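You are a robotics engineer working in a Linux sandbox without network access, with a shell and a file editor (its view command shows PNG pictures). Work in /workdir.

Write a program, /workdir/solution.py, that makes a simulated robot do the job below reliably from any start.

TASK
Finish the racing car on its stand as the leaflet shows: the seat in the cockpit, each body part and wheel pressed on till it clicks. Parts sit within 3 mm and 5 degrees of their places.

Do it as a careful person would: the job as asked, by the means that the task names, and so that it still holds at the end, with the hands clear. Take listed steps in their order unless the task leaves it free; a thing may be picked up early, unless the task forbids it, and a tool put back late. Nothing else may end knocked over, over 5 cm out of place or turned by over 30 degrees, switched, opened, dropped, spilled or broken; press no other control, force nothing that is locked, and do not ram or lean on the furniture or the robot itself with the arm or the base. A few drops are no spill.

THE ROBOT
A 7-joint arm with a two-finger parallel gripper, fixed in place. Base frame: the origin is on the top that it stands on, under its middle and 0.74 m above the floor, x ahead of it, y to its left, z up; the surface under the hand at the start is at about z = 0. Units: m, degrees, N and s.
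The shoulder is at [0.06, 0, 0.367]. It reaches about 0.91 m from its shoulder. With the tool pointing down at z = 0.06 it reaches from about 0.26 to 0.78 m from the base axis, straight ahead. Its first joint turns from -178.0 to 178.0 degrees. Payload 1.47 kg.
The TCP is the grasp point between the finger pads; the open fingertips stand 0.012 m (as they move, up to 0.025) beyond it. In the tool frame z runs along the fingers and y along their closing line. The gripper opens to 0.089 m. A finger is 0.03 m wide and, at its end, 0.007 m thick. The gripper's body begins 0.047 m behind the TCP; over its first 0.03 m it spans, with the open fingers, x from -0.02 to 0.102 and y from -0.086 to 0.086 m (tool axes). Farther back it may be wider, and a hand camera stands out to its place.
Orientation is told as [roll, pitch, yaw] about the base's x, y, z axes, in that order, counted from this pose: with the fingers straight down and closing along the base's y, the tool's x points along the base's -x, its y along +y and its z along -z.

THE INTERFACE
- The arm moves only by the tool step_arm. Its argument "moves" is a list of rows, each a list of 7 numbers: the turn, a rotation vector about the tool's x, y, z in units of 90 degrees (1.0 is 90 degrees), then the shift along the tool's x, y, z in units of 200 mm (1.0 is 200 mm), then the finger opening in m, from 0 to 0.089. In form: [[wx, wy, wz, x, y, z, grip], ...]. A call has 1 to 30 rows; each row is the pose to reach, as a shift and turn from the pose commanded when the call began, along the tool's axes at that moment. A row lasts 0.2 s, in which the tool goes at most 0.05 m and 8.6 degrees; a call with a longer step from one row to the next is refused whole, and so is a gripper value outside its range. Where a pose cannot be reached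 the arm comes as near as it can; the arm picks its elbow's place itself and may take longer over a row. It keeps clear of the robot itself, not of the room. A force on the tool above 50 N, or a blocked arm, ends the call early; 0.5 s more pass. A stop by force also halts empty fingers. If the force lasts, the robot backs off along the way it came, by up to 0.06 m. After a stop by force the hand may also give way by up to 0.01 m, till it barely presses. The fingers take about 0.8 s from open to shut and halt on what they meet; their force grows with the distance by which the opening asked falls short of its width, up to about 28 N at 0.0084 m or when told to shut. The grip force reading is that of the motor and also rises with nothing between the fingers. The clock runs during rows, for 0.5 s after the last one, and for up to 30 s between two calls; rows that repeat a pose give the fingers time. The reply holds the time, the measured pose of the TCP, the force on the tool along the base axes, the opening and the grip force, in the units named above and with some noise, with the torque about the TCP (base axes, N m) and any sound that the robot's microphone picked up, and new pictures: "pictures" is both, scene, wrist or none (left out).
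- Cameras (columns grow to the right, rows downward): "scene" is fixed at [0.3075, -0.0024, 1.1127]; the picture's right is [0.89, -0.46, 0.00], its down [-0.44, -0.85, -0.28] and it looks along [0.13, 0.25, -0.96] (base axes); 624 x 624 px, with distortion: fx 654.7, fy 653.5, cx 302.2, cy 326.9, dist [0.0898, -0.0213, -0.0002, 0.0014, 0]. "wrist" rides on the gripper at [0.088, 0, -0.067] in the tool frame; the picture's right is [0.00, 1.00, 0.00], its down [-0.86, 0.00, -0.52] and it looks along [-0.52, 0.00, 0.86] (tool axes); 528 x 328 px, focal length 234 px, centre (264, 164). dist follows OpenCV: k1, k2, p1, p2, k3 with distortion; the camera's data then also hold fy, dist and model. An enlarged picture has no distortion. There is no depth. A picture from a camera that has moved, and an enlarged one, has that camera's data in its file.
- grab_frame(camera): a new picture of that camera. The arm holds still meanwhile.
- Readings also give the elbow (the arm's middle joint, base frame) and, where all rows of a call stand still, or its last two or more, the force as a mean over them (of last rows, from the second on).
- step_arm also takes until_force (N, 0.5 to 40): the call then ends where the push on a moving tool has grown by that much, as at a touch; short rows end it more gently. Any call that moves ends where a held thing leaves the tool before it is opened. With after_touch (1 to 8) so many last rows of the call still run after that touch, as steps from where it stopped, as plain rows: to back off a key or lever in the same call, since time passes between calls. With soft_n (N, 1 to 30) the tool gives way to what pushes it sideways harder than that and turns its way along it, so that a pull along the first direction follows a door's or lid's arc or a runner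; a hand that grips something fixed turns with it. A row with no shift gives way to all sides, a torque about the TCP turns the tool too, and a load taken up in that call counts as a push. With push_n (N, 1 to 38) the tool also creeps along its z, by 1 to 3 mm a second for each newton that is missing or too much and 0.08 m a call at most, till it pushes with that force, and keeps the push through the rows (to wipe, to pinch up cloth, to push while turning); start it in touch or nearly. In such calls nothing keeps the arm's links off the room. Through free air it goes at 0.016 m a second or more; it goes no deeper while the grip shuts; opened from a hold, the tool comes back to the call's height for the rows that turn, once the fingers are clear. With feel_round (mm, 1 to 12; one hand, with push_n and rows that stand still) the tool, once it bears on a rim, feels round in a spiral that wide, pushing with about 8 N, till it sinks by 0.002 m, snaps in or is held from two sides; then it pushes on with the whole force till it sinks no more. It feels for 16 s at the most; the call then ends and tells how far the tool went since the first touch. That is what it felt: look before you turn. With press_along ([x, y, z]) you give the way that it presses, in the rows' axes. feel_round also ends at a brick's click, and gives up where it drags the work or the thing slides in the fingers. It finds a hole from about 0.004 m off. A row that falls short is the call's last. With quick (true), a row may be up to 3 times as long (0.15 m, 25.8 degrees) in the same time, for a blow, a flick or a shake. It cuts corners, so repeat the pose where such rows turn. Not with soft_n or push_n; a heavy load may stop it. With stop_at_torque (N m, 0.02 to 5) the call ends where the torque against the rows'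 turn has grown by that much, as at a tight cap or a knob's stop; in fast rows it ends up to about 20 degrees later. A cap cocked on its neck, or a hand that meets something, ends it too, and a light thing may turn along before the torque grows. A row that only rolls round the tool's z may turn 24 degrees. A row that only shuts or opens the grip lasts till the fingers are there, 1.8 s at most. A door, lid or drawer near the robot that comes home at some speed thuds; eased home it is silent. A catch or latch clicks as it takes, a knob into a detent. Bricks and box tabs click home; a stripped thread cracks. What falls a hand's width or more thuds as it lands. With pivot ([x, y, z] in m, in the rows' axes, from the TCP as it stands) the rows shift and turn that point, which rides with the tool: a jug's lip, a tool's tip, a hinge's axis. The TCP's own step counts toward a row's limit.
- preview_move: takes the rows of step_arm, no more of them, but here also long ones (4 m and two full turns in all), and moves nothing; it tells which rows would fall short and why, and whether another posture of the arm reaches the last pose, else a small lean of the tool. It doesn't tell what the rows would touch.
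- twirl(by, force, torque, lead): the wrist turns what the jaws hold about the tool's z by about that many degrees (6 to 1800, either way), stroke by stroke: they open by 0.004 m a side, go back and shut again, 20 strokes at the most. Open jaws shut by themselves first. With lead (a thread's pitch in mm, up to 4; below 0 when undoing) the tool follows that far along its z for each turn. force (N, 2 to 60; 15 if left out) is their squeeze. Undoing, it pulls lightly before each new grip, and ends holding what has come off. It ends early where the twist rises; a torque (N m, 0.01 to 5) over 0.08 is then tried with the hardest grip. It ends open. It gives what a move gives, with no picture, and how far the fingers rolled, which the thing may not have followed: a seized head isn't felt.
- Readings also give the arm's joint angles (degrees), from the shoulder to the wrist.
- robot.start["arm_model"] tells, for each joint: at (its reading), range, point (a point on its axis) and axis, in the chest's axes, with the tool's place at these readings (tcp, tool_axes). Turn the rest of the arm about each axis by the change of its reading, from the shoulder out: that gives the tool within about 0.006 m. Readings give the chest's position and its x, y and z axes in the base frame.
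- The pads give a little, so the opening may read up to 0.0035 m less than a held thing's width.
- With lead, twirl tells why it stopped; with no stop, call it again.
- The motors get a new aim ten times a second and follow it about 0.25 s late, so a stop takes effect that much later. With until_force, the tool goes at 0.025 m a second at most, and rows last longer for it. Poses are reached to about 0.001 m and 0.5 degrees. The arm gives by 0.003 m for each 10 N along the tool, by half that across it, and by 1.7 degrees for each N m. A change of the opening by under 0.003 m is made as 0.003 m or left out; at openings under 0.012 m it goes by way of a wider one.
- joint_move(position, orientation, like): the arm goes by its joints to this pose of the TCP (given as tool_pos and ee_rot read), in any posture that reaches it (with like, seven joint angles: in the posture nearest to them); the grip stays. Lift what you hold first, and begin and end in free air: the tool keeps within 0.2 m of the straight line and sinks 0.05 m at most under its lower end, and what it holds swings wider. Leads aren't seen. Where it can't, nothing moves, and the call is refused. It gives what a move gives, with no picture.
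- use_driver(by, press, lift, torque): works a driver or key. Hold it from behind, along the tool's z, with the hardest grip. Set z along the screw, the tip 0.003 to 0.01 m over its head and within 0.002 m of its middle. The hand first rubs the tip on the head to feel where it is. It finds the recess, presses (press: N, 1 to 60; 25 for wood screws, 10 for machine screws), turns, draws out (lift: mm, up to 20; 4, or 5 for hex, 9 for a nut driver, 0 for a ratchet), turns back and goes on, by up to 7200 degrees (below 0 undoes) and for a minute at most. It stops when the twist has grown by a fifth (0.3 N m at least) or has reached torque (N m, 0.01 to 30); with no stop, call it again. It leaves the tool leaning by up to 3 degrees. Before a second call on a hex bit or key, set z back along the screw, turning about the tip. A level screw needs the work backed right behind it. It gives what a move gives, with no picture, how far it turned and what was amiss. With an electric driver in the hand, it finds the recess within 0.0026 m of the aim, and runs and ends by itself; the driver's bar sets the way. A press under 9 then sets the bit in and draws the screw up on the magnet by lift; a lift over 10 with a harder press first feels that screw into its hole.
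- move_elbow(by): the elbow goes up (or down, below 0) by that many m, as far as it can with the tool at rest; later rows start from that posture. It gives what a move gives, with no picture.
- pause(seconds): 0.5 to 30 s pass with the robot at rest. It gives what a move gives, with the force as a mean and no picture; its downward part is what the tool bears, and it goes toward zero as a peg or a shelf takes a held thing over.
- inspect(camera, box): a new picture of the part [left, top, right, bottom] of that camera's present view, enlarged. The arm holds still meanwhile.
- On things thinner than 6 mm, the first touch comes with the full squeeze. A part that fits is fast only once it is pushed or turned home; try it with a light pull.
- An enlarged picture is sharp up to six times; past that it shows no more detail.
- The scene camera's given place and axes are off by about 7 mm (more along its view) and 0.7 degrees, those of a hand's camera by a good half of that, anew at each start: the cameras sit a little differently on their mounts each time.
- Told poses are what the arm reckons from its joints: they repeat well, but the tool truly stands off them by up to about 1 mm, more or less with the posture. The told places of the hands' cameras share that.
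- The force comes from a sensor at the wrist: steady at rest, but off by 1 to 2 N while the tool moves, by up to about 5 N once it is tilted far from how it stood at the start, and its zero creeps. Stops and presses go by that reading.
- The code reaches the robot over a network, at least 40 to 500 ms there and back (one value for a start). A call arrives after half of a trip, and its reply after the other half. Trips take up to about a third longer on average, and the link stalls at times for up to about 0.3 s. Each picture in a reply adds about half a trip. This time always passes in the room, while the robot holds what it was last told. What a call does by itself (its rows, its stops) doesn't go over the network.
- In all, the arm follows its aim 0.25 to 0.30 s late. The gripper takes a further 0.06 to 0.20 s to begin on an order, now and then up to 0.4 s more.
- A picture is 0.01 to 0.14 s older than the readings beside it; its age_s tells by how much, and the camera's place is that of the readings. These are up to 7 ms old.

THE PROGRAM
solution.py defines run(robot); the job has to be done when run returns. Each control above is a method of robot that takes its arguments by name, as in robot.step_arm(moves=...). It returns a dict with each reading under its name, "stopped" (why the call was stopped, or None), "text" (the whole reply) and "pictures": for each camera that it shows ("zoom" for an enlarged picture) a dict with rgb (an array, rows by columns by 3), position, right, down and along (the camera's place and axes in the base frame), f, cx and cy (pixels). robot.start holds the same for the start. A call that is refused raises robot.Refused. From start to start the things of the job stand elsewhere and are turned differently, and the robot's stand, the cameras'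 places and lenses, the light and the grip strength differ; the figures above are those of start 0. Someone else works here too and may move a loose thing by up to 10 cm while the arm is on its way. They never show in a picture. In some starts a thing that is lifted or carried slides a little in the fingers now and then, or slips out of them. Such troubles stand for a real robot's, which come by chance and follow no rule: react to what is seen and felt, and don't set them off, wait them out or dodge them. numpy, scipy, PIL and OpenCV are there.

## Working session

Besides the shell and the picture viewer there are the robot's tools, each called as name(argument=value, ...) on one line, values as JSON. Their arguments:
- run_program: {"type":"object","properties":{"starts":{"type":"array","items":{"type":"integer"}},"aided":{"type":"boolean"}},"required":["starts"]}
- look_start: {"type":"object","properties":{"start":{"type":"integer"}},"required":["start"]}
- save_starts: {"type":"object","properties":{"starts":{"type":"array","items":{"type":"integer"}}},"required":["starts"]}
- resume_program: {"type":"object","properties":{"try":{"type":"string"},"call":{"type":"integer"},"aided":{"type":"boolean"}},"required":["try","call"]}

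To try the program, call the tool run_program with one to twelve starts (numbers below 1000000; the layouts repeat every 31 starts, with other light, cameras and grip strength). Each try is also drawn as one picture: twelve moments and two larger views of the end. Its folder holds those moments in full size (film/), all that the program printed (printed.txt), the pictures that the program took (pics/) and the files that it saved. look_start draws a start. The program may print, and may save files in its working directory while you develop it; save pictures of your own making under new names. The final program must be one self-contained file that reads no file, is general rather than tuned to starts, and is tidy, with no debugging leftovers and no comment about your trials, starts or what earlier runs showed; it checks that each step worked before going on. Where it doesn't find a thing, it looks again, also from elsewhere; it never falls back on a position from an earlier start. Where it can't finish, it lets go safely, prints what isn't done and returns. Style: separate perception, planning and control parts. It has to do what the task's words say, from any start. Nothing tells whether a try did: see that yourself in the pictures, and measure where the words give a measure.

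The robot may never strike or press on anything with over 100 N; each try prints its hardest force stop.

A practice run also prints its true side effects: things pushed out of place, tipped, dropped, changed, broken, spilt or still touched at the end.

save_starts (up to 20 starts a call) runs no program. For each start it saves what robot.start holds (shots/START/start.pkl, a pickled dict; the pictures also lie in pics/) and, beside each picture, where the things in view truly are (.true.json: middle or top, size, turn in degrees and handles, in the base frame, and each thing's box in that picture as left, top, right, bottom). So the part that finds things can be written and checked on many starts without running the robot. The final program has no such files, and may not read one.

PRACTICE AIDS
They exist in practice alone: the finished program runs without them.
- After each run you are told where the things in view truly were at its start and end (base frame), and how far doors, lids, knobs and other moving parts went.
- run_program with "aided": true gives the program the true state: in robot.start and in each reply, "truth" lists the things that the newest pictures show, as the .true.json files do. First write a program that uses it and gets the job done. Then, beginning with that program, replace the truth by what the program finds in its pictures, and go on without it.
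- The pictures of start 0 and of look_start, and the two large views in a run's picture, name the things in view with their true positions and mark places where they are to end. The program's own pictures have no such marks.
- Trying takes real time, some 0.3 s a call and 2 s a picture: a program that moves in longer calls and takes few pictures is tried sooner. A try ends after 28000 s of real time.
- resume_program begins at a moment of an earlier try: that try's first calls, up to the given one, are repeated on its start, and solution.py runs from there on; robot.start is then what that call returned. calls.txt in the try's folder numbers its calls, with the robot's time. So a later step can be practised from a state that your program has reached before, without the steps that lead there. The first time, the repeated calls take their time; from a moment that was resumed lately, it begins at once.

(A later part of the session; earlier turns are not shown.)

run_program(starts=[31,32,33,34,35,36,37,38])

```text
start 31: the program ran to its end; ended at 606 s after 428 calls; force stops 0; side effects: none; picture: runs/047_start31/film.png
truly, at the start (base frame, m): racing seat middle [0.282, 0.227, 0.018], turned 159.0 degrees; front aerofoil middle [0.491, 0.178, 0.008], turned 61.0 degrees; nose cone middle [0.704, 0.427, 0.009], turned 97.0 degrees; left side pod middle [0.39, 0.102, 0.012], turned 136.0 degrees; right side pod middle [0.493, 0.023, 0.012], turned -93.0 degrees; engine cowl middle [0.056, 0.424, 0.018], turned 122.0 degrees; tail spoiler middle [0.609, 0.129, 0.021], turned -121.0 degrees; yellow-ringed slick tyre middle [0.206, 0.325, 0.024], turned 0.0 degrees; red-ringed slick tyre middle [0.13, 0.325, 0.024], turned 0.0 degrees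; yellow-ringed slick tyre middle [0.534, 0.325, 0.024], turned 0.0 degrees; red-ringed slick tyre middle [0.61, 0.325, 0.024], turned 0.0 degrees
truly, at the end (base frame, m): racing seat middle [0.37, 0.25, 0.056], turned 0.0 degrees; front aerofoil middle [0.37, 0.133, 0.041], turned 0.0 degrees; nose cone middle [0.37, 0.175, 0.059], turned 0.0 degrees; left side pod middle [0.342, 0.283, 0.046], turned 0.0 degrees; right side pod middle [0.399, 0.283, 0.046], turned 0.0 degrees; engine cowl middle [0.37, 0.322, 0.068], turned 0.0 degrees; tail spoiler middle [0.37, 0.392, 0.071], turned 0.0 degrees; yellow-ringed slick tyre middle [0.32, 0.183, 0.05], turned -90.0 degrees; red-ringed slick tyre middle [0.321, 0.359, 0.05], turned -90.0 degrees; yellow-ringed slick tyre middle [0.421, 0.183, 0.05], turned 90.0 degrees; red-ringed slick tyre middle [0.42, 0.359, 0.05], turned -91.0 degrees; car leaflet middle [0.419, 0.538, 0.133], turned -1.0 degrees
Done: the car is finished

start 32: the program ran to its end; ended at 872 s after 477 calls; force stops 0; side effects: none; picture: runs/047_start32/film.png
truly, at the start (base frame, m): racing seat middle [0.363, 0.058, 0.018], turned 165.0 degrees; front aerofoil middle [0.114, 0.524, 0.008], turned 120.0 degrees; nose cone middle [0.577, 0.252, 0.009], turned 10.0 degrees; left side pod middle [0.286, 0.301, 0.012], turned 142.0 degrees; right side pod middle [0.508, 0.271, 0.012], turned -119.0 degrees; engine cowl middle [0.513, 0.128, 0.018], turned -24.0 degrees; tail spoiler middle [0.744, 0.202, 0.021], turned 102.0 degrees; yellow-ringed slick tyre middle [0.256, 0.375, 0.024], turned 0.0 degrees; red-ringed slick tyre middle [0.18, 0.375, 0.024], turned 0.0 degrees; yellow-ringed slick tyre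 middle [0.584, 0.375, 0.024], turned 0.0 degrees; red-ringed slick tyre middle [0.66, 0.375, 0.024], turned 0.0 degrees
truly, at the end (base frame, m): racing seat middle [0.42, 0.3, 0.056], turned 0.0 degrees; front aerofoil middle [0.42, 0.183, 0.041], turned 0.0 degrees; nose cone middle [0.42, 0.225, 0.059], turned 0.0 degrees; left side pod middle [0.392, 0.333, 0.046], turned 1.0 degrees; right side pod middle [0.449, 0.333, 0.046], turned 0.0 degrees; engine cowl middle [0.42, 0.372, 0.068], turned 0.0 degrees; tail spoiler middle [0.42, 0.442, 0.071], turned 0.0 degrees; yellow-ringed slick tyre middle [0.37, 0.233, 0.05], turned -90.0 degrees; red-ringed slick tyre middle [0.371, 0.409, 0.05], turned -90.0 degrees; yellow-ringed slick tyre middle [0.471, 0.233, 0.05], turned -90.0 degrees; red-ringed slick tyre middle [0.47, 0.409, 0.05], turned -90.0 degrees; car leaflet middle [0.47, 0.586, 0.133], turned 0.0 degrees; gear spacer middle [-0.002, 0.285, 0.004], turned 0.0 degrees
seat: it doesn't go in
left side pod: it has been moved
engine cowl: it slipped out of the fingers
right front wheel: it doesn't come up freely
Done: the car is finished

start 33: the program ran to its end; ended at 674 s after 454 calls; force stops 0; side effects: none; picture: runs/047_start33/film.png
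truly, at the start (base frame, m): front aerofoil middle [0.468, 0.084, 0.008], turned -136.0 degrees; nose cone middle [0.5, 0.296, 0.009], turned -62.0 degrees; left side pod middle [0.015, 0.461, 0.012], turned 134.0 degrees; right side pod middle [0.347, 0.178, 0.012], turned -66.0 degrees; engine cowl middle [0.462, 0.2, 0.018], turned 85.0 degrees; tail spoiler middle [0.69, 0.33, 0.021], turned 78.0 degrees; red-ringed slick tyre middle [0.08, 0.375, 0.024], turned 0.0 degrees; yellow-ringed slick tyre middle [0.484, 0.375, 0.024], turned 0.0 degrees; red-ringed slick tyre middle [0.56, 0.375, 0.024], turned 0.0 degrees
truly, at the end (base frame, m): racing seat middle [0.32, 0.3, 0.056], turned 0.0 degrees; front aerofoil middle [0.32, 0.183, 0.041], turned 0.0 degrees; nose cone middle [0.32, 0.225, 0.059], turned 0.0 degrees; left side pod middle [0.292, 0.333, 0.046], turned -1.0 degrees; right side pod middle [0.349, 0.333, 0.046], turned 1.0 degrees; engine cowl middle [0.32, 0.372, 0.068], turned 0.0 degrees; tail spoiler middle [0.32, 0.442, 0.071], turned 0.0 degrees; yellow-ringed slick tyre middle [0.27, 0.233, 0.05], turned -90.0 degrees; red-ringed slick tyre middle [0.271, 0.409, 0.05], turned -91.0 degrees; yellow-ringed slick tyre middle [0.371, 0.233, 0.05], turned -90.0 degrees; red-ringed slick tyre middle [0.37, 0.409, 0.05], turned -90.0 degrees; car leaflet middle [0.325, 0.563, 0.133], turned 0.0 degrees
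tail spoiler: it has shifted in the fingers
Done: the car is finished

start 34: the program ran to its end; ended at 785 s after 537 calls; force stops 0; side effects: none; picture: runs/047_start34/film.png
truly, at the start (base frame, m): racing seat middle [0.45, 0.298, 0.018], turned -29.0 degrees; front aerofoil middle [0.13, 0.279, 0.008], turned 94.0 degrees; nose cone middle [0.418, 0.401, 0.009], turned 25.0 degrees; right side pod middle [0.572, 0.081, 0.012], turned 53.0 degrees; tail spoiler middle [0.629, 0.395, 0.021], turned 59.0 degrees; yellow-ringed slick tyre middle [0.156, 0.375, 0.024], turned 0.0 degrees; red-ringed slick tyre middle [0.08, 0.375, 0.024], turned 0.0 degrees; yellow-ringed slick tyre middle [0.484, 0.375, 0.024], turned 0.0 degrees; red-ringed slick tyre middle [0.56, 0.375, 0.024], turned 0.0 degrees
truly, at the end (base frame, m): racing seat middle [0.32, 0.3, 0.056], turned 0.0 degrees; front aerofoil middle [0.32, 0.183, 0.041], turned 0.0 degrees; nose cone middle [0.32, 0.225, 0.059], turned -1.0 degrees; left side pod middle [0.292, 0.333, 0.046], turned -1.0 degrees; right side pod middle [0.349, 0.333, 0.046], turned 0.0 degrees; engine cowl middle [0.32, 0.372, 0.068], turned 0.0 degrees; tail spoiler middle [0.32, 0.442, 0.071], turned 0.0 degrees; yellow-ringed slick tyre middle [0.27, 0.233, 0.05], turned 90.0 degrees; red-ringed slick tyre middle [0.271, 0.409, 0.05], turned 90.0 degrees; yellow-ringed slick tyre middle [0.371, 0.233, 0.05], turned 90.0 degrees; red-ringed slick tyre middle [0.37, 0.409, 0.05], turned 90.0 degrees; car leaflet middle [0.289, 0.582, 0.133], turned -1.0 degrees
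left side pod: it slipped out of the fingers
left side pod: it has been moved
left side pod: no grip is to be had
left side pod: it has been moved
front aerofoil: it has shifted in the fingers
nose cone: it has been moved
Done: the car is finished

start 35: the program ran to its end; ended at 616 s after 406 calls; force stops 0; side effects: none; picture: runs/047_start35/film.png
truly, at the start (base frame, m): racing seat middle [0.75, 0.161, 0.018], turned -43.0 degrees; front aerofoil middle [0.324, 0.204, 0.008], turned 60.0 degrees; nose cone middle [0.654, -0.007, 0.009], turned 24.0 degrees; left side pod middle [0.421, 0.171, 0.012], turned 125.0 degrees; right side pod middle [0.56, 0.147, 0.012], turned 89.0 degrees; engine cowl middle [0.498, 0.38, 0.018], turned 152.0 degrees; tail spoiler middle [0.659, 0.303, 0.021], turned 148.0 degrees; yellow-ringed slick tyre middle [0.256, 0.375, 0.024], turned 0.0 degrees; red-ringed slick tyre middle [0.18, 0.375, 0.024], turned 0.0 degrees; yellow-ringed slick tyre middle [0.584, 0.375, 0.024], turned 0.0 degrees; red-ringed slick tyre middle [0.66, 0.375, 0.024], turned 0.0 degrees; car leaflet middle [0.328, 0.575, 0.133], turned 1.0 degrees
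truly, at the end (base frame, m): racing seat middle [0.42, 0.3, 0.056], turned 0.0 degrees; front aerofoil middle [0.42, 0.183, 0.041], turned 0.0 degrees; nose cone middle [0.42, 0.225, 0.059], turned 0.0 degrees; left side pod middle [0.392, 0.333, 0.046], turned 0.0 degrees; right side pod middle [0.449, 0.333, 0.046], turned 0.0 degrees; engine cowl middle [0.42, 0.372, 0.068], turned 0.0 degrees; tail spoiler middle [0.42, 0.442, 0.071], turned 0.0 degrees; yellow-ringed slick tyre middle [0.37, 0.233, 0.05], turned 90.0 degrees; red-ringed slick tyre middle [0.371, 0.409, 0.05], turned -90.0 degrees; yellow-ringed slick tyre middle [0.471, 0.233, 0.05], turned -90.0 degrees; red-ringed slick tyre middle [0.47, 0.409, 0.05], turned -90.0 degrees; car leaflet middle [0.328, 0.575, 0.133], turned 1.0 degrees; gear spacer middle [-0.002, 0.285, 0.004], turned 0.0 degrees
Done: the car is finished

start 36: the program ran to its end; ended at 634 s after 455 calls; force stops 0; side effects: none; picture: runs/047_start36/film.png
truly, at the start (base frame, m): racing seat middle [0.466, 0.04, 0.018], turned -172.0 degrees; front aerofoil middle [0.312, 0.087, 0.008], turned 86.0 degrees; nose cone middle [0.537, -0.073, 0.009], turned -135.0 degrees; left side pod middle [0.284, 0.274, 0.012], turned -154.0 degrees; right side pod middle [0.584, 0.155, 0.012], turned 165.0 degrees; engine cowl middle [0.486, 0.17, 0.018], turned 164.0 degrees; tail spoiler middle [0.666, 0.124, 0.021], turned 25.0 degrees; yellow-ringed slick tyre middle [0.206, 0.275, 0.024], turned 0.0 degrees; red-ringed slick tyre middle [0.13, 0.275, 0.024], turned 0.0 degrees; yellow-ringed slick tyre middle [0.534, 0.275, 0.024], turned 0.0 degrees; red-ringed slick tyre middle [0.61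, 0.275, 0.024], turned 0.0 degrees; car leaflet middle [0.432, 0.47, 0.133], turned -1.0 degrees
truly, at the end (base frame, m): racing seat middle [0.37, 0.2, 0.056], turned 0.0 degrees; front aerofoil middle [0.37, 0.083, 0.041], turned -1.0 degrees; nose cone middle [0.37, 0.125, 0.059], turned 0.0 degrees; left side pod middle [0.342, 0.233, 0.046], turned 0.0 degrees; right side pod middle [0.399, 0.233, 0.046], turned 0.0 degrees; engine cowl middle [0.37, 0.272, 0.068], turned 0.0 degrees; tail spoiler middle [0.37, 0.342, 0.071], turned 1.0 degrees; yellow-ringed slick tyre middle [0.32, 0.133, 0.05], turned -90.0 degrees; red-ringed slick tyre middle [0.321, 0.309, 0.05], turned -90.0 degrees; yellow-ringed slick tyre middle [0.421, 0.133, 0.05], turned -90.0 degrees; red-ringed slick tyre middle [0.42, 0.309, 0.05], turned -90.0 degrees; car leaflet middle [0.432, 0.47, 0.133], turned -1.0 degrees
tail spoiler: it has been moved
right front wheel: it doesn't come up freely
left front wheel: it doesn't come up freely
Done: the car is finished

start 37: the program ran to its end; ended at 624 s after 417 calls; force stops 0; side effects: none; picture: runs/047_start37/film.png
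truly, at the start (base frame, m): racing seat middle [0.708, 0.329, 0.018], turned 36.0 degrees; front aerofoil middle [0.323, 0.038, 0.008], turned -57.0 degrees; nose cone middle [0.749, 0.204, 0.009], turned 27.0 degrees; left side pod middle [0.256, 0.208, 0.012], turned -88.0 degrees; right side pod middle [0.615, 0.292, 0.012], turned -171.0 degrees; engine cowl middle [0.417, 0.149, 0.018], turned -81.0 degrees; tail spoiler middle [0.518, 0.266, 0.021], turned -62.0 degrees; yellow-ringed slick tyre middle [0.206, 0.375, 0.024], turned 0.0 degrees; red-ringed slick tyre middle [0.13, 0.375, 0.024], turned 0.0 degrees; yellow-ringed slick tyre middle [0.534, 0.375, 0.024], turned 0.0 degrees; red-ringed slick tyre middle [0.61, 0.375, 0.024], turned 0.0 degrees
truly, at the end (base frame, m): racing seat middle [0.37, 0.3, 0.056], turned 0.0 degrees; front aerofoil middle [0.37, 0.183, 0.041], turned 0.0 degrees; nose cone middle [0.37, 0.225, 0.059], turned 0.0 degrees; left side pod middle [0.342, 0.333, 0.046], turned 0.0 degrees; right side pod middle [0.399, 0.333, 0.046], turned 1.0 degrees; engine cowl middle [0.37, 0.372, 0.068], turned 0.0 degrees; tail spoiler middle [0.37, 0.442, 0.071], turned 0.0 degrees; yellow-ringed slick tyre middle [0.32, 0.233, 0.05], turned -90.0 degrees; red-ringed slick tyre middle [0.321, 0.409, 0.05], turned -90.0 degrees; yellow-ringed slick tyre middle [0.421, 0.233, 0.05], turned -90.0 degrees; red-ringed slick tyre middle [0.42, 0.409, 0.05], turned 90.0 degrees; car leaflet middle [0.364, 0.554, 0.133], turned -3.0 degrees; gear spacer middle [-0.052, 0.285, 0.004], turned 0.0 degrees
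seat: it has been moved
right front wheel: it doesn't come up freely
Done: the car is finished

start 38: the program ran to its end; ended at 779 s after 455 calls; force stops 0; side effects: none; picture: runs/047_start38/film.png
truly, at the start (base frame, m): racing seat middle [0.696, 0.265, 0.018], turned 64.0 degrees; front aerofoil middle [0.239, 0.229, 0.008], turned 144.0 degrees; nose cone middle [0.497, 0.203, 0.009], turned 118.0 degrees; left side pod middle [0.305, 0.046, 0.012], turned -142.0 degrees; right side pod middle [0.71, 0.084, 0.012], turned 50.0 degrees; engine cowl middle [0.065, 0.332, 0.018], turned -26.0 degrees; tail spoiler middle [0.466, 0.297, 0.021], turned -97.0 degrees; yellow-ringed slick tyre middle [0.206, 0.325, 0.024], turned 0.0 degrees; red-ringed slick tyre middle [0.13, 0.325, 0.024], turned 0.0 degrees; yellow-ringed slick tyre middle [0.534, 0.325, 0.024], turned 0.0 degrees; red-ringed slick tyre middle [0.61, 0.325, 0.024], turned 0.0 degrees; car leaflet middle [0.348, 0.513, 0.133], turned 1.0 degrees; bearing bridge middle [-0.116, 0.315, 0.006], turned 0.0 degrees
truly, at the end (base frame, m): racing seat middle [0.37, 0.25, 0.056], turned 0.0 degrees; front aerofoil middle [0.37, 0.133, 0.041], turned 0.0 degrees; nose cone middle [0.37, 0.175, 0.059], turned 0.0 degrees; left side pod middle [0.342, 0.283, 0.046], turned 0.0 degrees; right side pod middle [0.399, 0.283, 0.046], turned 0.0 degrees; engine cowl middle [0.37, 0.322, 0.068], turned 0.0 degrees; tail spoiler middle [0.37, 0.392, 0.071], turned 0.0 degrees; yellow-ringed slick tyre middle [0.32, 0.183, 0.05], turned -90.0 degrees; red-ringed slick tyre middle [0.321, 0.359, 0.05], turned -90.0 degrees; yellow-ringed slick tyre middle [0.421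, 0.183, 0.05], turned 90.0 degrees; red-ringed slick tyre middle [0.42, 0.359, 0.05], turned -90.0 degrees; car leaflet middle [0.348, 0.513, 0.133], turned 1.0 degrees
left front wheel: it slipped out of the fingers
right rear wheel: the arm was stopped on its way
Done: the car is finished
```

```bash
cd /workdir; for s in 32 36 37; do echo "=== $s"; grep -n -B22 -A12 "come up freely" runs/047_start$s/log.txt | cut -c1-330 | head -60; done
```

```text
=== 32
256-   call 323 step_arm {'push_n': 9.0, 'feel_round': 2, 'press_along': [-0.2121771688937625, 0.00538470531463319, 0.9772163803113935]}  | force: [1.3, -0.9, 6.4] / mean force: [-0.5, -1.42, 7.67] / gripper_width: 0.057 / the tool went since the first touch: [-0.0006, -0.0009, -0.0039]
257-  feel 2 [421.4 443.7  86.7]
258-   call 324 step_arm {'until_force': 6.0} stopped in row 4: FORCE | force: [1.7, 1.1, 0.4] / gripper_width: 0.057
259-  push 6.0 True [421.1 443.2  86.8]
260-   call 325 step_arm {'until_force': 26.0} stopped in row 16: FORCE | force: [3.4, 0.5, 0.1] / gripper_width: 0.057 / heard: snap
261-  push 26.0 True [421.4 443.6  85.3]
262-   fit#0 car_seen_in car sup 0.98 moved [-0.26 -1.   -0.15 -0.   -0.01 -0.  ]
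263-   fit#71 part_on_car spoiler sup 0.80 moved [ 0.14 -0.78  0.29  0.85 -0.06  0.  ]
264-  on car True [-0.09 -1.47  0.13  0.85 -0.08 -0.  ]
265-== tail spoiler True call 331 t 632.3
266-  pick front wheel ((1, -1, 0, 0, 0, 0), 0.0558, [0.0, 0.0, 0.0], True)
267-  travel -> [ 31.41   0.62   0.11 211.42  25.6  -15.64] j [5.0, 43.0, 23.0, 102.0, 26.0, 28.0, -1.0] call 334
268-   fit#72 refine front wheel sup 0.98 moved [-0.08 -0.23  3.06 -0.   -0.28  0.03]
269-   facing eye 0.47 gold 0.90 flipped False
270-  refine front wheel [587.2  376.13  24.21  -0.    -0.43  -0.06]
271-  pick front wheel ((1, -1, 0, 0, 0, 0), 0.0558, [0.0, 0.0, 0.0], True)
272-   fit#73 refine front wheel sup 0.95 moved [ 0.7  -0.34  0.44 -0.   -0.23  0.21]
273-   facing eye 0.60 gold 0.83 flipped False
274-  refine front wheel [587.9  375.79  24.65  -0.    -0.65   0.15]
275-   fit#74 load_in front wheel sup 0.91 moved [-1.53  2.15 -0.16  0.    0.21  0.57]
276-   call 345 step_arm {'until_force': 6.0} stopped in row 2: FORCE | force: [-2.7, -1.4, 5.2] / gripper_width: 0.0414
277-   call 348 step_arm {'until_force': 6.0} stopped in row 2: FORCE | force: [-2.2, -1.4, 1.9] / gripper_width: 0.0414
278:>> right front wheel: it doesn't come up freely
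279-  pick front wheel ((0, -1, 0, 0, 0, 0), 0.0558, [0.0, 0.0, 0.0], True)
280-  travel -> [ 35.33   0.65   0.12 215.39  -0.     0.  ] j [34.0, 49.0, 2.0, 79.0, -2.0, 52.0, 36.0] call 353
281-   fit#75 refine front wheel sup 0.98 moved [ 0.98 -0.82  0.03 -0.01  0.11  2.52]
282-   facing eye 0.47 gold 0.90 flipped False
283-  refine front wheel [588.18 375.31  24.24   0.    -0.31   2.46]
284-  pick front wheel ((0, -1, 0, 0, 0, 0), 0.0558, [0.0, 0.0, 0.0], True)
285-   fit#76 refine front wheel sup 0.94 moved [ 0.42 -0.16 -0.3   0.    0.05  0.01]
286-   facing eye 0.59 gold 0.88 flipped False
287-  refine front wheel [588.6  375.14  23.94   0.    -0.27   2.47]
288-   fit#77 load_in front wheel sup 0.92 moved [-1.11 -0.28 -0.02 -0.    0.08  0.05]
289-  travel -> [ 27.34   0.51   0.07 207.54   0.22   0.31] j [25.0, 34.0, 2.0, 118.0, -1.0, 28.0, 28.0] call 366
290-   fit#78 load_in front wheel sup 0.90 moved [ 0.03  0.03 -0.02 -0.    0.05 -0.02]
=== 36
205-  push 26.0 True [370.4 339.3  85.4]
206-   fit#0 car_seen_in car sup 1.00 moved [-0.58  0.17  0.05 -0.   -0.01  0.02]
207-   fit#59 part_on_car spoiler sup 0.78 moved [ 0.01 -0.52 -0.39 -0.23 -0.04  0.81]
208-  on car True [-0.6  -0.44 -0.34 -0.23 -0.05  0.83]
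209-== tail spoiler True call 280 t 395.2
210-  pick front wheel ((1, -1, 0, 0, 3, 0), 0.0558, [0.0, 0.0, 0.0], True)
211-  elbow [33.0, 53.0, 15.0, 75.0, -34.0, 78.0, -120.0] [0. 0. 0. 0. 0. 0.] t: 408.2
212-  travel -> [ 34.87   0.57   0.11  35.07 -24.55  17.24] j [33.0, 53.0, 15.0, 75.0, -34.0, 78.0, -120.0] call 285
213-   fit#60 refine front wheel sup 0.90 moved [-0.03 -0.68  1.06 -0.   -0.15  0.57]
214-   facing eye 0.45 gold 0.00 flipped True
215-  refine front wheel [535.49 273.88  21.99  -0.    -0.19   0.39]
216-  pick front wheel ((5, 1, 0, 0, 0, 0), 0.0558, [0.0, 0.0, 0.0], True)
217-  travel -> [ 34.22   0.58   0.11 213.95 -24.89  16.75] j [50.0, 54.0, -11.0, 74.0, -14.0, 73.0, 48.0] call 291
218-   fit#61 refine front wheel sup 0.95 moved [-0.19  0.2   1.56 -0.   -0.21 -0.2 ]
219-   facing eye 0.46 gold 1.00 flipped False
220-  refine front wheel [535.31 274.08  23.54  -0.    -0.4    0.19]
221-  pick front wheel ((5, 1, 0, 0, 0, 0), 0.0558, [0.0, 0.0, 0.0], True)
222-   fit#62 refine front wheel sup 0.92 moved [-0.11  0.25 -0.21  0.   -0.17 -0.18]
223-   facing eye 0.57 gold 1.00 flipped False
224-  refine front wheel [535.2  274.33  23.34  -0.    -0.58   0.01]
225-   fit#63 load_in front wheel sup 0.59 moved [-3.23 -1.34 -0.14 -0.    0.13 -0.52]
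226-   call 302 step_arm {'until_force': 6.0} stopped in row 2: FORCE | force: [-0.8, 0.7, 1.4] / gripper_width: 0.0416
227:>> right front wheel: it doesn't come up freely
228-  pick front wheel ((1, -1, 0, 0, 0, 0), 0.0558, [0.0, 0.0, 0.0], True)
229-  travel -> [ 24.98   0.53   0.11 204.56  27.28 -12.47] j [3.0, 30.0, 16.0, 120.0, 46.0, 30.0, -24.0] call 311
230-   fit#64 refine front wheel sup 0.95 moved [-0.31  1.23 -0.23 -0.    0.06 -0.02]
231-   facing eye 0.46 gold 0.98 flipped False
232-  refine front wheel [535.   275.31  23.31  -0.    -0.34   0.16]
233-  pick front wheel ((1, -1, 0, -9, 0, 0), 0.0558, [0.0, 0.0, 0.0], True)
234-  travel -> [ 26.55   0.54   0.12 206.19  18.84  -9.27] j [12.0, 29.0, 11.0, 119.0, 32.0, 28.0, -8.0] call 316
235-   fit#65 refine front wheel sup 0.97 moved [ 0.21 -0.01  0.17  0.    0.04 -0.02]
236-   facing eye 0.46 gold 0.99 flipped False
237-  refine front wheel [535.21 275.3   23.49  -0.    -0.31   0.14]
238-  pick front wheel ((1, -1, 0, -9, 0, 0), 0.0558, [0.0, 0.0, 0.0], True)
239-   fit#66 refine front wheel sup 0.95 moved [-0.17 -0.03 -0.26  0.    0.01 -0.12]
--
244-   fit#68 load_in front wheel sup 0.89 moved [-0.03 -0.11 -0.01 -0.   -0.01  0.27]
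245-   fit#69 load_in front wheel sup 0.88 moved [-0.01 -0.11 -0.02 -0.   -0.    0.27]
246-   fit#0 car_seen_in car sup 0.64 moved [-0.2  -0.56 -0.75  0.06 -0.01  0.01]
247-   call 334 step_arm {'until_force': 6.0} stopped in row 19: FORCE | force: [1.4, 0.6, 0.0] / gripper_width: 0.0419
248-  push 6.0 True [425.9 132.5  64.8]
249-   call 335 step_arm {'until_force': 26.0} stopped in row 17: FORCE | force: [1.7, 0.9, 0.7] / gripper_width: 0.0419 / heard: snap
250-  push 26.0 True [424.5 132.6  65.2]
251-   fit#0 car_seen_in car sup 0.76 moved [ 0.76 -0.23 -0.1   0.01 -0.01 -0.04]
252-   fit#70 part_on_car front wheel sup 0.95 moved [-0.31  0.22  0.17 -0.    0.09 -0.09]
253-  on car True [ 0.39 -0.05  0.07 -0.    0.08 -0.13]
254-== right front wheel True call 342 t 481.8
255-  pick front wheel ((1, 1, 0, 0, 3, 0), 0.0558, [0.0, 0.0, 0.0], True)
256-  travel -> [ 66.12   0.36   0.11 246.18 -12.12  27.44] j [67.0, 23.0, 4.0, 126.0, -12.0, 60.0, 80.0] call 345
257-   fit#71 refine front wheel sup 0.96 moved [ 0.35 -1.28  1.12 -0.    0.2  -0.28]
258-   facing eye -0.42 gold 0.00 flipped False
259-  refine front wheel [205.86 273.85  21.78   0.65  -0.   179.54]
260-  pick front wheel ((1, 1, 0, 0, 3, 0), 0.0558, [0.0, 0.0, 0.0], True)
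261-   fit#72 refine front wheel sup 0.97 moved [ 0.42  0.39  0.99  0.    0.21 -0.03]
262-   facing eye -0.53 gold 0.00 flipped False
263-  refine front wheel [206.29 274.24  22.77   0.97  -0.   179.51]
264-   fit#73 load_in front wheel sup 0.79 moved [-1.79 -1.04 -0.14 -0.    0.05  0.3 ]
265-   call 356 step_arm {'until_force': 6.0} stopped in row 2: FORCE | force: [0.9, 0.3, 2.2] / gripper_width: 0.0416
266:>> left front wheel: it doesn't come up freely
267-  pick front wheel ((0, 1, -12, 0, -3, 0), 0.0558, [0.0, 0.0, 0.0], True)
=== 37
207-   fit#60 part_on_car spoiler sup 0.86 moved [-0.1  -0.41 -0.37 -0.4  -0.02  0.33]
208-  on car True [ 0.05 -0.27 -0.58 -0.42 -0.01  0.29]
209-== tail spoiler True call 271 t 404.0
210-  pick front wheel ((1, -1, 0, -9, 3, 0), 0.0558, [0.0, 0.0, 0.0], True)
211-  elbow [37.0, 60.0, 17.0, 61.0, -29.0, 79.0, -121.0] [0. 0. 0. 0. 0. 0.] t: 411.4
212-  travel -> [ 41.32   0.62   0.12  41.3  -15.78  13.86] j [37.0, 60.0, 17.0, 61.0, -29.0, 79.0, -121.0] call 275
213-   fit#61 refine front wheel sup 0.98 moved [-0.14 -1.07  1.15 -0.01 -0.19  0.2 ]
214-   facing eye 0.46 gold 0.00 flipped True
215-  refine front wheel [534.72 374.64  22.27  -0.01  -0.32   0.3 ]
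216-  pick front wheel ((1, -1, 0, 0, 3, 0), 0.0558, [0.0, 0.0, 0.0], True)
217-  travel -> [ 33.86   0.58   0.11 213.37  25.05 -16.5 ] j [15.0, 36.0, 15.0, 112.0, 45.0, 27.0, -14.0] call 281
218-   fit#62 refine front wheel sup 0.98 moved [-0.1  -0.07  1.33 -0.   -0.25 -0.39]
219-   facing eye 0.47 gold 0.96 flipped False
220-  refine front wheel [534.61 374.57  23.6   -0.01  -0.57  -0.09]
221-  pick front wheel ((1, -1, 0, 0, 3, 0), 0.0558, [0.0, 0.0, 0.0], True)
222-   fit#63 refine front wheel sup 0.94 moved [-0.03  0.42  0.21 -0.   -0.22 -0.05]
223-   facing eye 0.59 gold 0.92 flipped False
224-  refine front wheel [534.59 374.99  23.81  -0.01  -0.78  -0.14]
225-   fit#64 load_in front wheel sup 0.90 moved [-1.27  2.24 -0.2   0.    0.21  0.18]
226-   call 292 step_arm {'until_force': 6.0} stopped in row 2: FORCE | force: [-1.1, -1.3, 3.0] / gripper_width: 0.0418
227-   call 293 step_arm {'until_force': 6.0} stopped in row 1: FORCE | force: [-0.2, -1.4, 1.7] / gripper_width: 0.0418
228-   call 294 step_arm {'until_force': 6.0} stopped in row 1: FORCE | force: [0.5, 0.4, 1.0] / gripper_width: 0.0418
229:>> right front wheel: it doesn't come up freely
230-  pick front wheel ((0, -1, 0, 0, 0, 0), 0.0558, [0.0, 0.0, 0.0], True)
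231-  travel -> [ 38.08   0.61   0.12 218.17  -0.01   0.01] j [42.0, 41.0, -5.0, 93.0, 6.0, 46.0, 34.0] call 300
232-   fit#65 refine front wheel sup 0.96 moved [-0.85 -0.13 -0.08  0.01  0.2   0.3 ]
233-   facing eye 0.46 gold 0.92 flipped False
234-  refine front wheel [533.76 374.44  23.52  -0.    -0.37   0.21]
235-  pick front wheel ((0, -1, 0, 0, 0, 0), 0.0558, [0.0, 0.0, 0.0], True)
236-   fit#66 refine front wheel sup 0.95 moved [-0.51 -0.17 -0.21 -0.    0.13  0.03]
237-   facing eye 0.57 gold 0.92 flipped False
238-  refine front wheel [533.25 374.28  23.31  -0.    -0.23   0.24]
239-   fit#67 load_in front wheel sup 0.92 moved [ 0.36  0.01  0.02  0.    0.02 -0.09]
240-  travel -> [ 30.41   0.46   0.07 210.52   0.26   0.4 ] j [36.0, 28.0, -5.0, 129.0, 7.0, 23.0, 25.0] call 315
241-   fit#68 load_in front wheel sup 0.91 moved [-0.02 -0.02  0.01  0.    0.    0.06]
```

```bash
cd /workdir; grep -n -B45 -A25 ">> right rear wheel: the arm was stopped" runs/047_start38/log.txt | cut -c1-330
```

```text
261-  pick front wheel ((6, 1, -24, 0, 0, 0), 0.0558, [0.0, 0.0, 0.0], False)
262-  travel -> [ 60.83   0.35   0.11 195.28  13.24  21.14] j [60.0, 19.0, -4.0, 132.0, 15.0, 53.0, -2.0] call 338
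263-   fit#73 refine front wheel sup 0.97 moved [ 1.07  0.48  2.56  1.64 -0.58  0.15]
264-   facing eye -0.53 gold 0.00 flipped False
265-  refine front wheel [ 195.72  289.64   13.85  108.86   52.13 -100.22]
266-  pick front wheel ((6, 1, -24, 0, 0, 0), 0.0558, [0.0, 0.0, 0.0], False)
267-   fit#74 refine front wheel sup 0.98 moved [-0.35  0.05 -0.23  0.04 -0.21  0.55]
268-   facing eye -0.41 gold 0.00 flipped False
269-  refine front wheel [195.37 289.68  13.62 108.6   52.53 -99.67]
270-   fit#75 load_in front wheel sup 0.87 moved [ 1.2   0.05  0.02  0.01 -0.01 -0.67]
271-  elbow [-3.0, 57.0, -8.0, 92.0, 72.0, 72.0, -148.0] [0. 0. 0. 0. 0. 0.] t: 605.0
272-  travel -> [  9.9    0.56   0.04 100.42  57.31 -10.09] j [-3.0, 57.0, -8.0, 92.0, 72.0, 72.0, -148.0] call 354
273-   call 355 step_arm {'until_force': 3.5} stopped in row 17: FORCE | force: [-0.7, 0.4, 1.2] / gripper_width: 0.0416
274-  push 3.5 True [609.4  95.4  28.9]
275-  set down
276-  pick front wheel ((1, 1, 0, 9, 3, 0), 0.0558, [0.0, 0.0, 0.0], True)
277-  elbow [21.0, 60.0, -20.0, 61.0, 20.0, 83.0, 91.0] [0. 0. 0. 0. 0. 0.] t: 626.7
278-  travel -> [ 11.19   0.6    0.11 281.27   4.1   20.6 ] j [21.0, 60.0, -20.0, 61.0, 20.0, 83.0, 91.0] call 363
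279-   fit#76 refine front wheel sup 0.98 moved [-0.9  -0.22  0.41  0.07 -0.   -0.37]
280-   facing eye -0.46 gold 0.00 flipped False
281-  refine front wheel [608.94 115.26  21.31   0.05  -0.06  89.55]
282-  pick front wheel ((1, 1, 0, 9, 3, 0), 0.0558, [0.0, 0.0, 0.0], True)
283-   fit#77 refine front wheel sup 0.97 moved [-0.19 -0.07 -0.22  0.01 -0.    0.04]
284-   facing eye -0.59 gold 0.00 flipped False
285-  refine front wheel [608.75 115.19  21.08   0.06  -0.07  89.59]
286-   fit#78 load_in front wheel sup 0.91 moved [ 1.31  0.25  0.28 -0.   -0.17 -0.52]
287-  travel -> [ 39.46   0.29   0.07 220.09  -0.12  -0.17] j [45.0, 10.0, -4.0, 165.0, 7.0, 5.0, 35.0] call 377
288-   fit#79 load_in front wheel sup 0.92 moved [-0.33  0.01  0.21 -0.   -0.14 -0.09]
289-   fit#80 load_in front wheel sup 0.92 moved [-0.26  0.01  0.19 -0.   -0.1  -0.09]
290-   fit#0 car_seen_in car sup 0.98 moved [-0.36  0.2  -0.48  0.17 -0.15  0.07]
291-   call 382 step_arm {'until_force': 6.0} stopped in row 11: FORCE | force: [-1.3, 0.7, 0.3] / gripper_width: 0.042
292-  push 6.0 True [308.7 183.3  65.1]
293-   call 383 step_arm {'push_n': 9.0, 'feel_round': 2, 'press_along': [0.9999636736896623, -0.008522640555618044, -0.000126091374664243]} stopped in row 12: it sank and bears again, or is held from two sides | force: [-3.4, 0.6, -0.4] / mean force: [-6.54, 0.95, 0.91] / gripper_width: 0.042 / the tool went since the first tou
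294-  feel 2 [317.6 183.3  66.1]
295-   call 384 step_arm {'until_force': 6.0} stopped in row 4: FORCE | force: [-2.5, 0.5, -0.2] / gripper_width: 0.042
296-  push 6.0 True [317.6 183.3  66. ]
297-   call 385 step_arm {'until_force': 26.0} stopped in row 17: FORCE | force: [-1.0, 0.7, -0.4] / gripper_width: 0.042 / heard: snap
298-  push 26.0 True [320.3 183.4  65.8]
299-   fit#0 car_seen_in car sup 0.98 moved [-0.21  0.11 -0.47  0.08 -0.12  0.06]
300-   fit#81 part_on_car front wheel sup 0.97 moved [ 0.16 -0.1   0.71  0.05  0.16 -0.06]
301-  on car True [-0.03  0.06  0.01  0.01 -0.04  0.  ]
302-== left front wheel True call 390 t 675.4
303-  pick rear wheel ((0, -1, 0, 0, 0, 0), 0.0558, [0.0, 0.0, 0.0], True)
304-  ~ follow short [ 0.49  3.17 -5.36  0.49  0.7   0.56] t: 682.6 / tool_pos: [0.6151, 0.3219, 0.1276] / ee_rot: [-0.5, 0.7, 179.3] / force: [-0.3, 0.4, -0.3] / mean force: [-0.31, 0.37, -0.28] / moment: [-0.06, -0.03, -0.01] / gripper_width: 0.07 / finger_force: 0.1 / joint angles: [33.6, 46.5, -4.6, 83.1, 4.4, 49.7, 28.3] / 
305-  ! travel the arm was stopped on its way
306:>> right rear wheel: the arm was stopped on its way
307-  pick rear wheel ((0, -1, 0, 0, -3, 0), 0.0558, [0.0, 0.0, 0.0], True)
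308-  travel -> [ 30.51   0.64   0.12 210.65   0.    -0.  ] j [34.0, 48.0, -4.0, 82.0, 4.0, 51.0, 29.0] call 397
309-   fit#82 refine rear wheel sup 0.99 moved [-1.24 -0.17  2.11  0.    0.04 -0.01]
310-   facing eye 0.48 gold 0.96 flipped False
311-  refine rear wheel [609.88 324.91  23.65   0.    -0.01  -0.14]
312-  pick rear wheel ((0, -1, 0, 0, 0, 0), 0.0558, [0.0, 0.0, 0.0], True)
313-   fit#83 refine rear wheel sup 0.95 moved [ 0.21 -0.1   0.07  0.    0.01 -0.05]
314-   facing eye 0.61 gold 0.97 flipped False
315-  refine rear wheel [610.08 324.81  23.72   0.    -0.    -0.19]
316-   fit#84 load_in rear wheel sup 0.92 moved [ 0.68 -0.   -0.01 -0.    0.14  0.03]
317-  travel -> [ 42.05   0.54   0.07 222.11   0.2    0.19] j [46.0, 38.0, -4.0, 112.0, 6.0, 31.0, 38.0] call 410
318-   fit#85 load_in rear wheel sup 0.87 moved [ 0.16  0.09 -0.1  -0.    0.1  -0.3 ]
319-   fit#86 load_in rear wheel sup 0.89 moved [ 0.14  0.06 -0.1  -0.    0.09 -0.22]
320-   fit#0 car_seen_in car sup 0.90 moved [-0.46  0.31 -0.25  0.01  0.02  0.03]
321-   call 415 step_arm {'until_force': 6.0} stopped in row 18: FORCE | force: [0.5, 1.6, 0.1] / gripper_width: 0.0416
322-  push 6.0 True [424.3 358.9  64.7]
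323-   call 416 step_arm {'until_force': 26.0} stopped in row 18: FORCE | force: [0.3, 1.2, -0.7] / gripper_width: 0.0416 / heard: snap
324-  push 26.0 True [422.9 359.5  64.9]
325-   fit#0 car_seen_in car sup 0.89 moved [-0.53 -0.01 -0.72  0.08  0.04  0.02]
326-   fit#87 part_on_car rear wheel sup 0.96 moved [0.22 0.07 0.52 0.14 0.02 0.03]
327-  on car True [-0.34  0.07 -0.11 -0.01  0.06  0.04]
328-== right rear wheel True call 421 t 723.9
329-  pick rear wheel ((0, 1, 0, -9, 0, 0), 0.0558, [0.0, 0.0, 0.0], True)
330-  travel -> [ 79.13   0.35   0.12 259.25  -1.68   8.84] j [71.0, 7.0, 8.0, 146.0, -4.0, 36.0, 83.0] call 425
331-   fit#88 refine rear wheel sup 0.99 moved [ 0.76 -1.23  2.06 -0.    0.06  0.03]
```

```bash
cd /workdir; sed -n 304p runs/047_start38/log.txt; sed -n 388,398p runs/047_start38/calls.txt | cut -c1-300; grep -h "follow short" runs/04[3-7]*/log.txt | cut -c1-200 | head -20; grep -n "abs(axis\[2\])" dev/src_v4/55_grips.py; grep -c forgot runs/047*/log.txt
```

```text
  ~ follow short [ 0.49  3.17 -5.36  0.49  0.7   0.56] t: 682.6 / tool_pos: [0.6151, 0.3219, 0.1276] / ee_rot: [-0.5, 0.7, 179.3] / force: [-0.3, 0.4, -0.3] / mean force: [-0.31, 0.37, -0.28] / moment: [-0.06, -0.03, -0.01] / gripper_width: 0.07 / finger_force: 0.1 / joint angles: [33.6, 46.5, -4.6, 83.1, 4.4, 49.7, 28.3] / elbow: [0.269, 0.1341, 0.5311] / joints allow a turn about the tool's z of: [170.0, -230.0] / chest position: [-0.0001, 0.0, 0.3668] / chest axes: [[1.0, 0.0, 0.0], [0.0, 1.0, 0.0], [0.0, 0.0, 1.0]]
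388 673.5 s step_arm
389 675.4 s step_arm
390 675.8 s inspect
391 677.9 s step_arm
392 678.3 s preview_move
393 681.3 s step_arm
394 682.6 s step_arm
395 684.0 s step_arm
396 684.4 s preview_move
397 686.0 s step_arm
398 686.3 s inspect
  ~ follow short [ 0.49  3.17 -5.36  0.49  0.7   0.56] t: 682.6 / tool_pos: [0.6151, 0.3219, 0.1276] / ee_rot: [-0.5, 0.7, 179.3] / force: [-0.3, 0.4, -0.3] / mean force: [-0.31, 0.37, -0.28] / moment
95:        if abs(axis[2]) > 0.4 or (pinch.floor > 2 and not upright) or (skew and (pinch.firm or straddle > 0.06)):
runs/047_start31/log.txt:0
runs/047_start32/log.txt:1
runs/047_start33/log.txt:0
runs/047_start34/log.txt:1
runs/047_start35/log.txt:0
runs/047_start36/log.txt:0
runs/047_start37/log.txt:0
runs/047_start38/log.txt:0
```

```bash
cd /workdir; grep -n -B3 -A60 ">> left side pod: it slipped" runs/047_start34/log.txt | cut -c1-260
```

```text
90-   call 119 step_arm {} stopped in row 7: the held thing left the tool | force: [-0.1, 0.0, 0.2] / gripper_width: 0.0422
91-  ! follow it slipped out of the fingers
92-  ! travel it slipped out of the fingers
93:>> left side pod: it slipped out of the fingers
94-  elbow [40.0, -28.0, 14.0, 137.0, 11.0, 44.0, -9.0] [0. 0. 0. 0. 0. 0.] t: 167.5
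95-  travel -> [ 56.33   0.44   0.42 180.     0.   -27.  ] j [40.0, -28.0, 14.0, 137.0, 11.0, 44.0, -9.0] call 124
96-  forgot front wheel 30
97-   rec#31 [0.263, 0.268, 0.015] ('left pod', [0.2674, 0.2756, 0.0169], 45.3, -0.34, 0.95)
98-   facing eye -0.33 gold 0.00 flipped False
99-   rec#32 [0.152, 0.375, 0.015] ('front wheel', [0.1548, 0.3749, 0.021], 179.9, 1.0, 0.82)
100-  searched; missing []
101-  pick left pod ((5, -1, -12, 0, 9, 0), 0.037, [0.0, 0.0, 0.0], False)
102-  travel -> [ 56.74   0.3    0.11  97.95 -14.16 -18.1 ] j [35.0, -2.0, 18.0, 164.0, -97.0, 12.0, 10.0] call 132
103-   fit#33 refine left pod sup 0.96 moved [-1.02 -0.37  1.76  5.92  5.67  5.01]
104-  refine left pod [ 265.67  275.56   19.2    44.19 -105.76   39.72]
105-  pick left pod ((5, -1, -24, 0, 0, 0), 0.037, [-0.008, 0.006, 0.002], False)
106-   fit#34 refine left pod sup 0.88 moved [  4.1   -0.56  -4.15  -7.73 -12.    -5.71]
107-  refine left pod [ 270.44  274.79   14.57   30.45 -113.88   48.73]
108->> left side pod: it has been moved
109-  pick left pod ((5, -1, -36, 0, -9, 0), 0.037, [-0.014, 0.005, 0.002], False)
110-  elbow [48.0, 12.0, 34.0, 156.0, -76.0, 50.0, 16.0] [0. 0. 0. 0. 0. 0.] t: 189.1
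111-  travel -> [ 60.76   0.3    0.1  105.22 -39.08 -13.67] j [48.0, 12.0, 34.0, 156.0, -76.0, 50.0, 16.0] call 142
112-   fit#35 refine left pod sup 0.95 moved [ 0.19 -0.24  0.37 -0.23  2.29  0.18]
113-  refine left pod [ 270.54  274.55   14.81   31.24 -111.65   48.09]
114-  pick left pod ((5, -1, -24, 0, 0, 0), 0.037, [-0.009, 0.003, 0.002], False)
115-  travel -> [ 58.6    0.3    0.11 100.69 -26.45 -16.39] j [38.0, 1.0, 31.0, 162.0, -83.0, 30.0, 9.0] call 147
116-   fit#36 refine left pod sup 0.90 moved [-1.25  0.82  0.05  0.42 -1.77  0.21]
117-  refine left pod [ 269.31  275.39   15.     31.13 -113.45   48.58]
118-  pick left pod None
119->> left side pod: no grip is to be had
120-  travel -> [ 64.76   0.38   0.3  122.43   0.     0.  ] j [61.0, -16.0, 4.0, 139.0, 1.0, 57.0, -58.0] call 152
121-   rec#37 [0.264, 0.267, 0.015] ('left pod', [0.2675, 0.2755, 0.0157], 45.4, -0.33, 0.93)
122-  searched; missing []
123-  pick left pod ((5, -1, -12, 0, 9, 0), 0.037, [0.0, 0.0, 0.0], False)
124-  travel -> [ 57.     0.3    0.11  99.94 -14.7  -17.01] j [9.0, -3.0, 45.0, 164.0, -90.0, 12.0, 5.0] call 158
125-   fit#38 refine left pod sup 0.99 moved [-0.65 -0.36  2.37  2.72  1.44  4.81]
126-  refine left pod [ 266.21  275.38   18.35   43.55 -105.51   40.25]
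127-  pick left pod ((5, -1, -24, 0, 0, 0), 0.037, [-0.009, 0.003, 0.002], False)
128-   fit#39 refine left pod sup 0.86 moved [  3.35  -0.31  -3.11  -6.86 -11.59  -5.41]
129-  refine left pod [ 270.22  274.86   14.86   30.73 -113.62   48.42]
130->> left side pod: it has been moved
131-  pick left pod ((5, -1, -36, 0, -9, 0), 0.037, [-0.014, 0.005, 0.002], False)
132-  elbow [68.0, 10.0, 15.0, 156.0, -74.0, 46.0, 14.0] [0. 0. 0. 0. 0. 0.] t: 216.7
133-  travel -> [ 60.77   0.3    0.1  105.32 -39.09 -13.51] j [68.0, 10.0, 15.0, 156.0, -74.0, 46.0, 14.0] call 168
134-   fit#40 refine left pod sup 0.91 moved [ 1.26 -0.68 -0.72 -1.16  1.49 -0.47]
135-  refine left pod [ 271.49  274.12   13.92   30.06 -111.72   48.6 ]
136-  pick left pod ((5, -1, -36, 0, -9, 0), 0.037, [-0.015, 0.013, 0.002], False)
137-   fit#41 refine left pod sup 0.86 moved [-0.52 -0.06  0.72  0.57  0.24  0.32]
138-  refine left pod [ 270.92  274.09   14.71   30.8  -111.76   48.17]
139-   fit#42 load_in left pod sup 0.78 moved [-0.77 -0.01 -0.03  0.01 -0.01 -0.24]
140-  travel -> [ 32.35   0.45   0.05 123.26 -14.1    5.92] j [37.0, 32.0, -0.0, 125.0, -26.0, 33.0, -30.0] call 184
141-   call 185 step_arm {'until_force': 3.5} stopped in row 19: FORCE | force: [-0.8, -0.4, -0.1] / gripper_width: 0.0228
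142-  push 3.5 True [438.6 240.1  33.8]
143-  set down
144-  pick left pod ((1, 1, -12, 0, 9, 0), 0.0708, [0.0, 0.0, 0.0], False)
145-  travel -> [35.85  0.44  0.12 36.33 -7.41 -9.45] j [24.0, 15.0, 10.0, 142.0, -36.0, 16.0, -112.0] call 191
146-   fit#43 refine left pod sup 1.00 moved [-0.8   3.77  0.23  0.02  2.35 -0.05]
147-  refine left pod [450.06 258.97  12.73  -0.72 -90.35  -0.14]
148-  pick left pod ((1, 1, -12, 0, 9, 0), 0.0708, [0.0, 0.0, 0.0], False)
149-   fit#44 refine left pod sup 1.00 moved [-0.09 -0.06  0.15  0.2   0.02  0.1 ]
150-  refine left pod [449.97 258.93  12.88  -0.49 -90.33  -0.22]
151-   fit#45 load_in left pod sup 0.98 moved [ 0.14  0.86  0.02  0.   -0.    1.58]
152-  elbow [1.0, 68.0, 8.0, 70.0, 34.0, 86.0, -144.0] [0. 0. 0. 0. 0. 0.] t: 270.5
153-  travel -> [24.08  0.53  0.04 69.72 53.41 21.47] j [1.0, 68.0, 8.0, 70.0, 34.0, 86.0, -144.0] call 205
```

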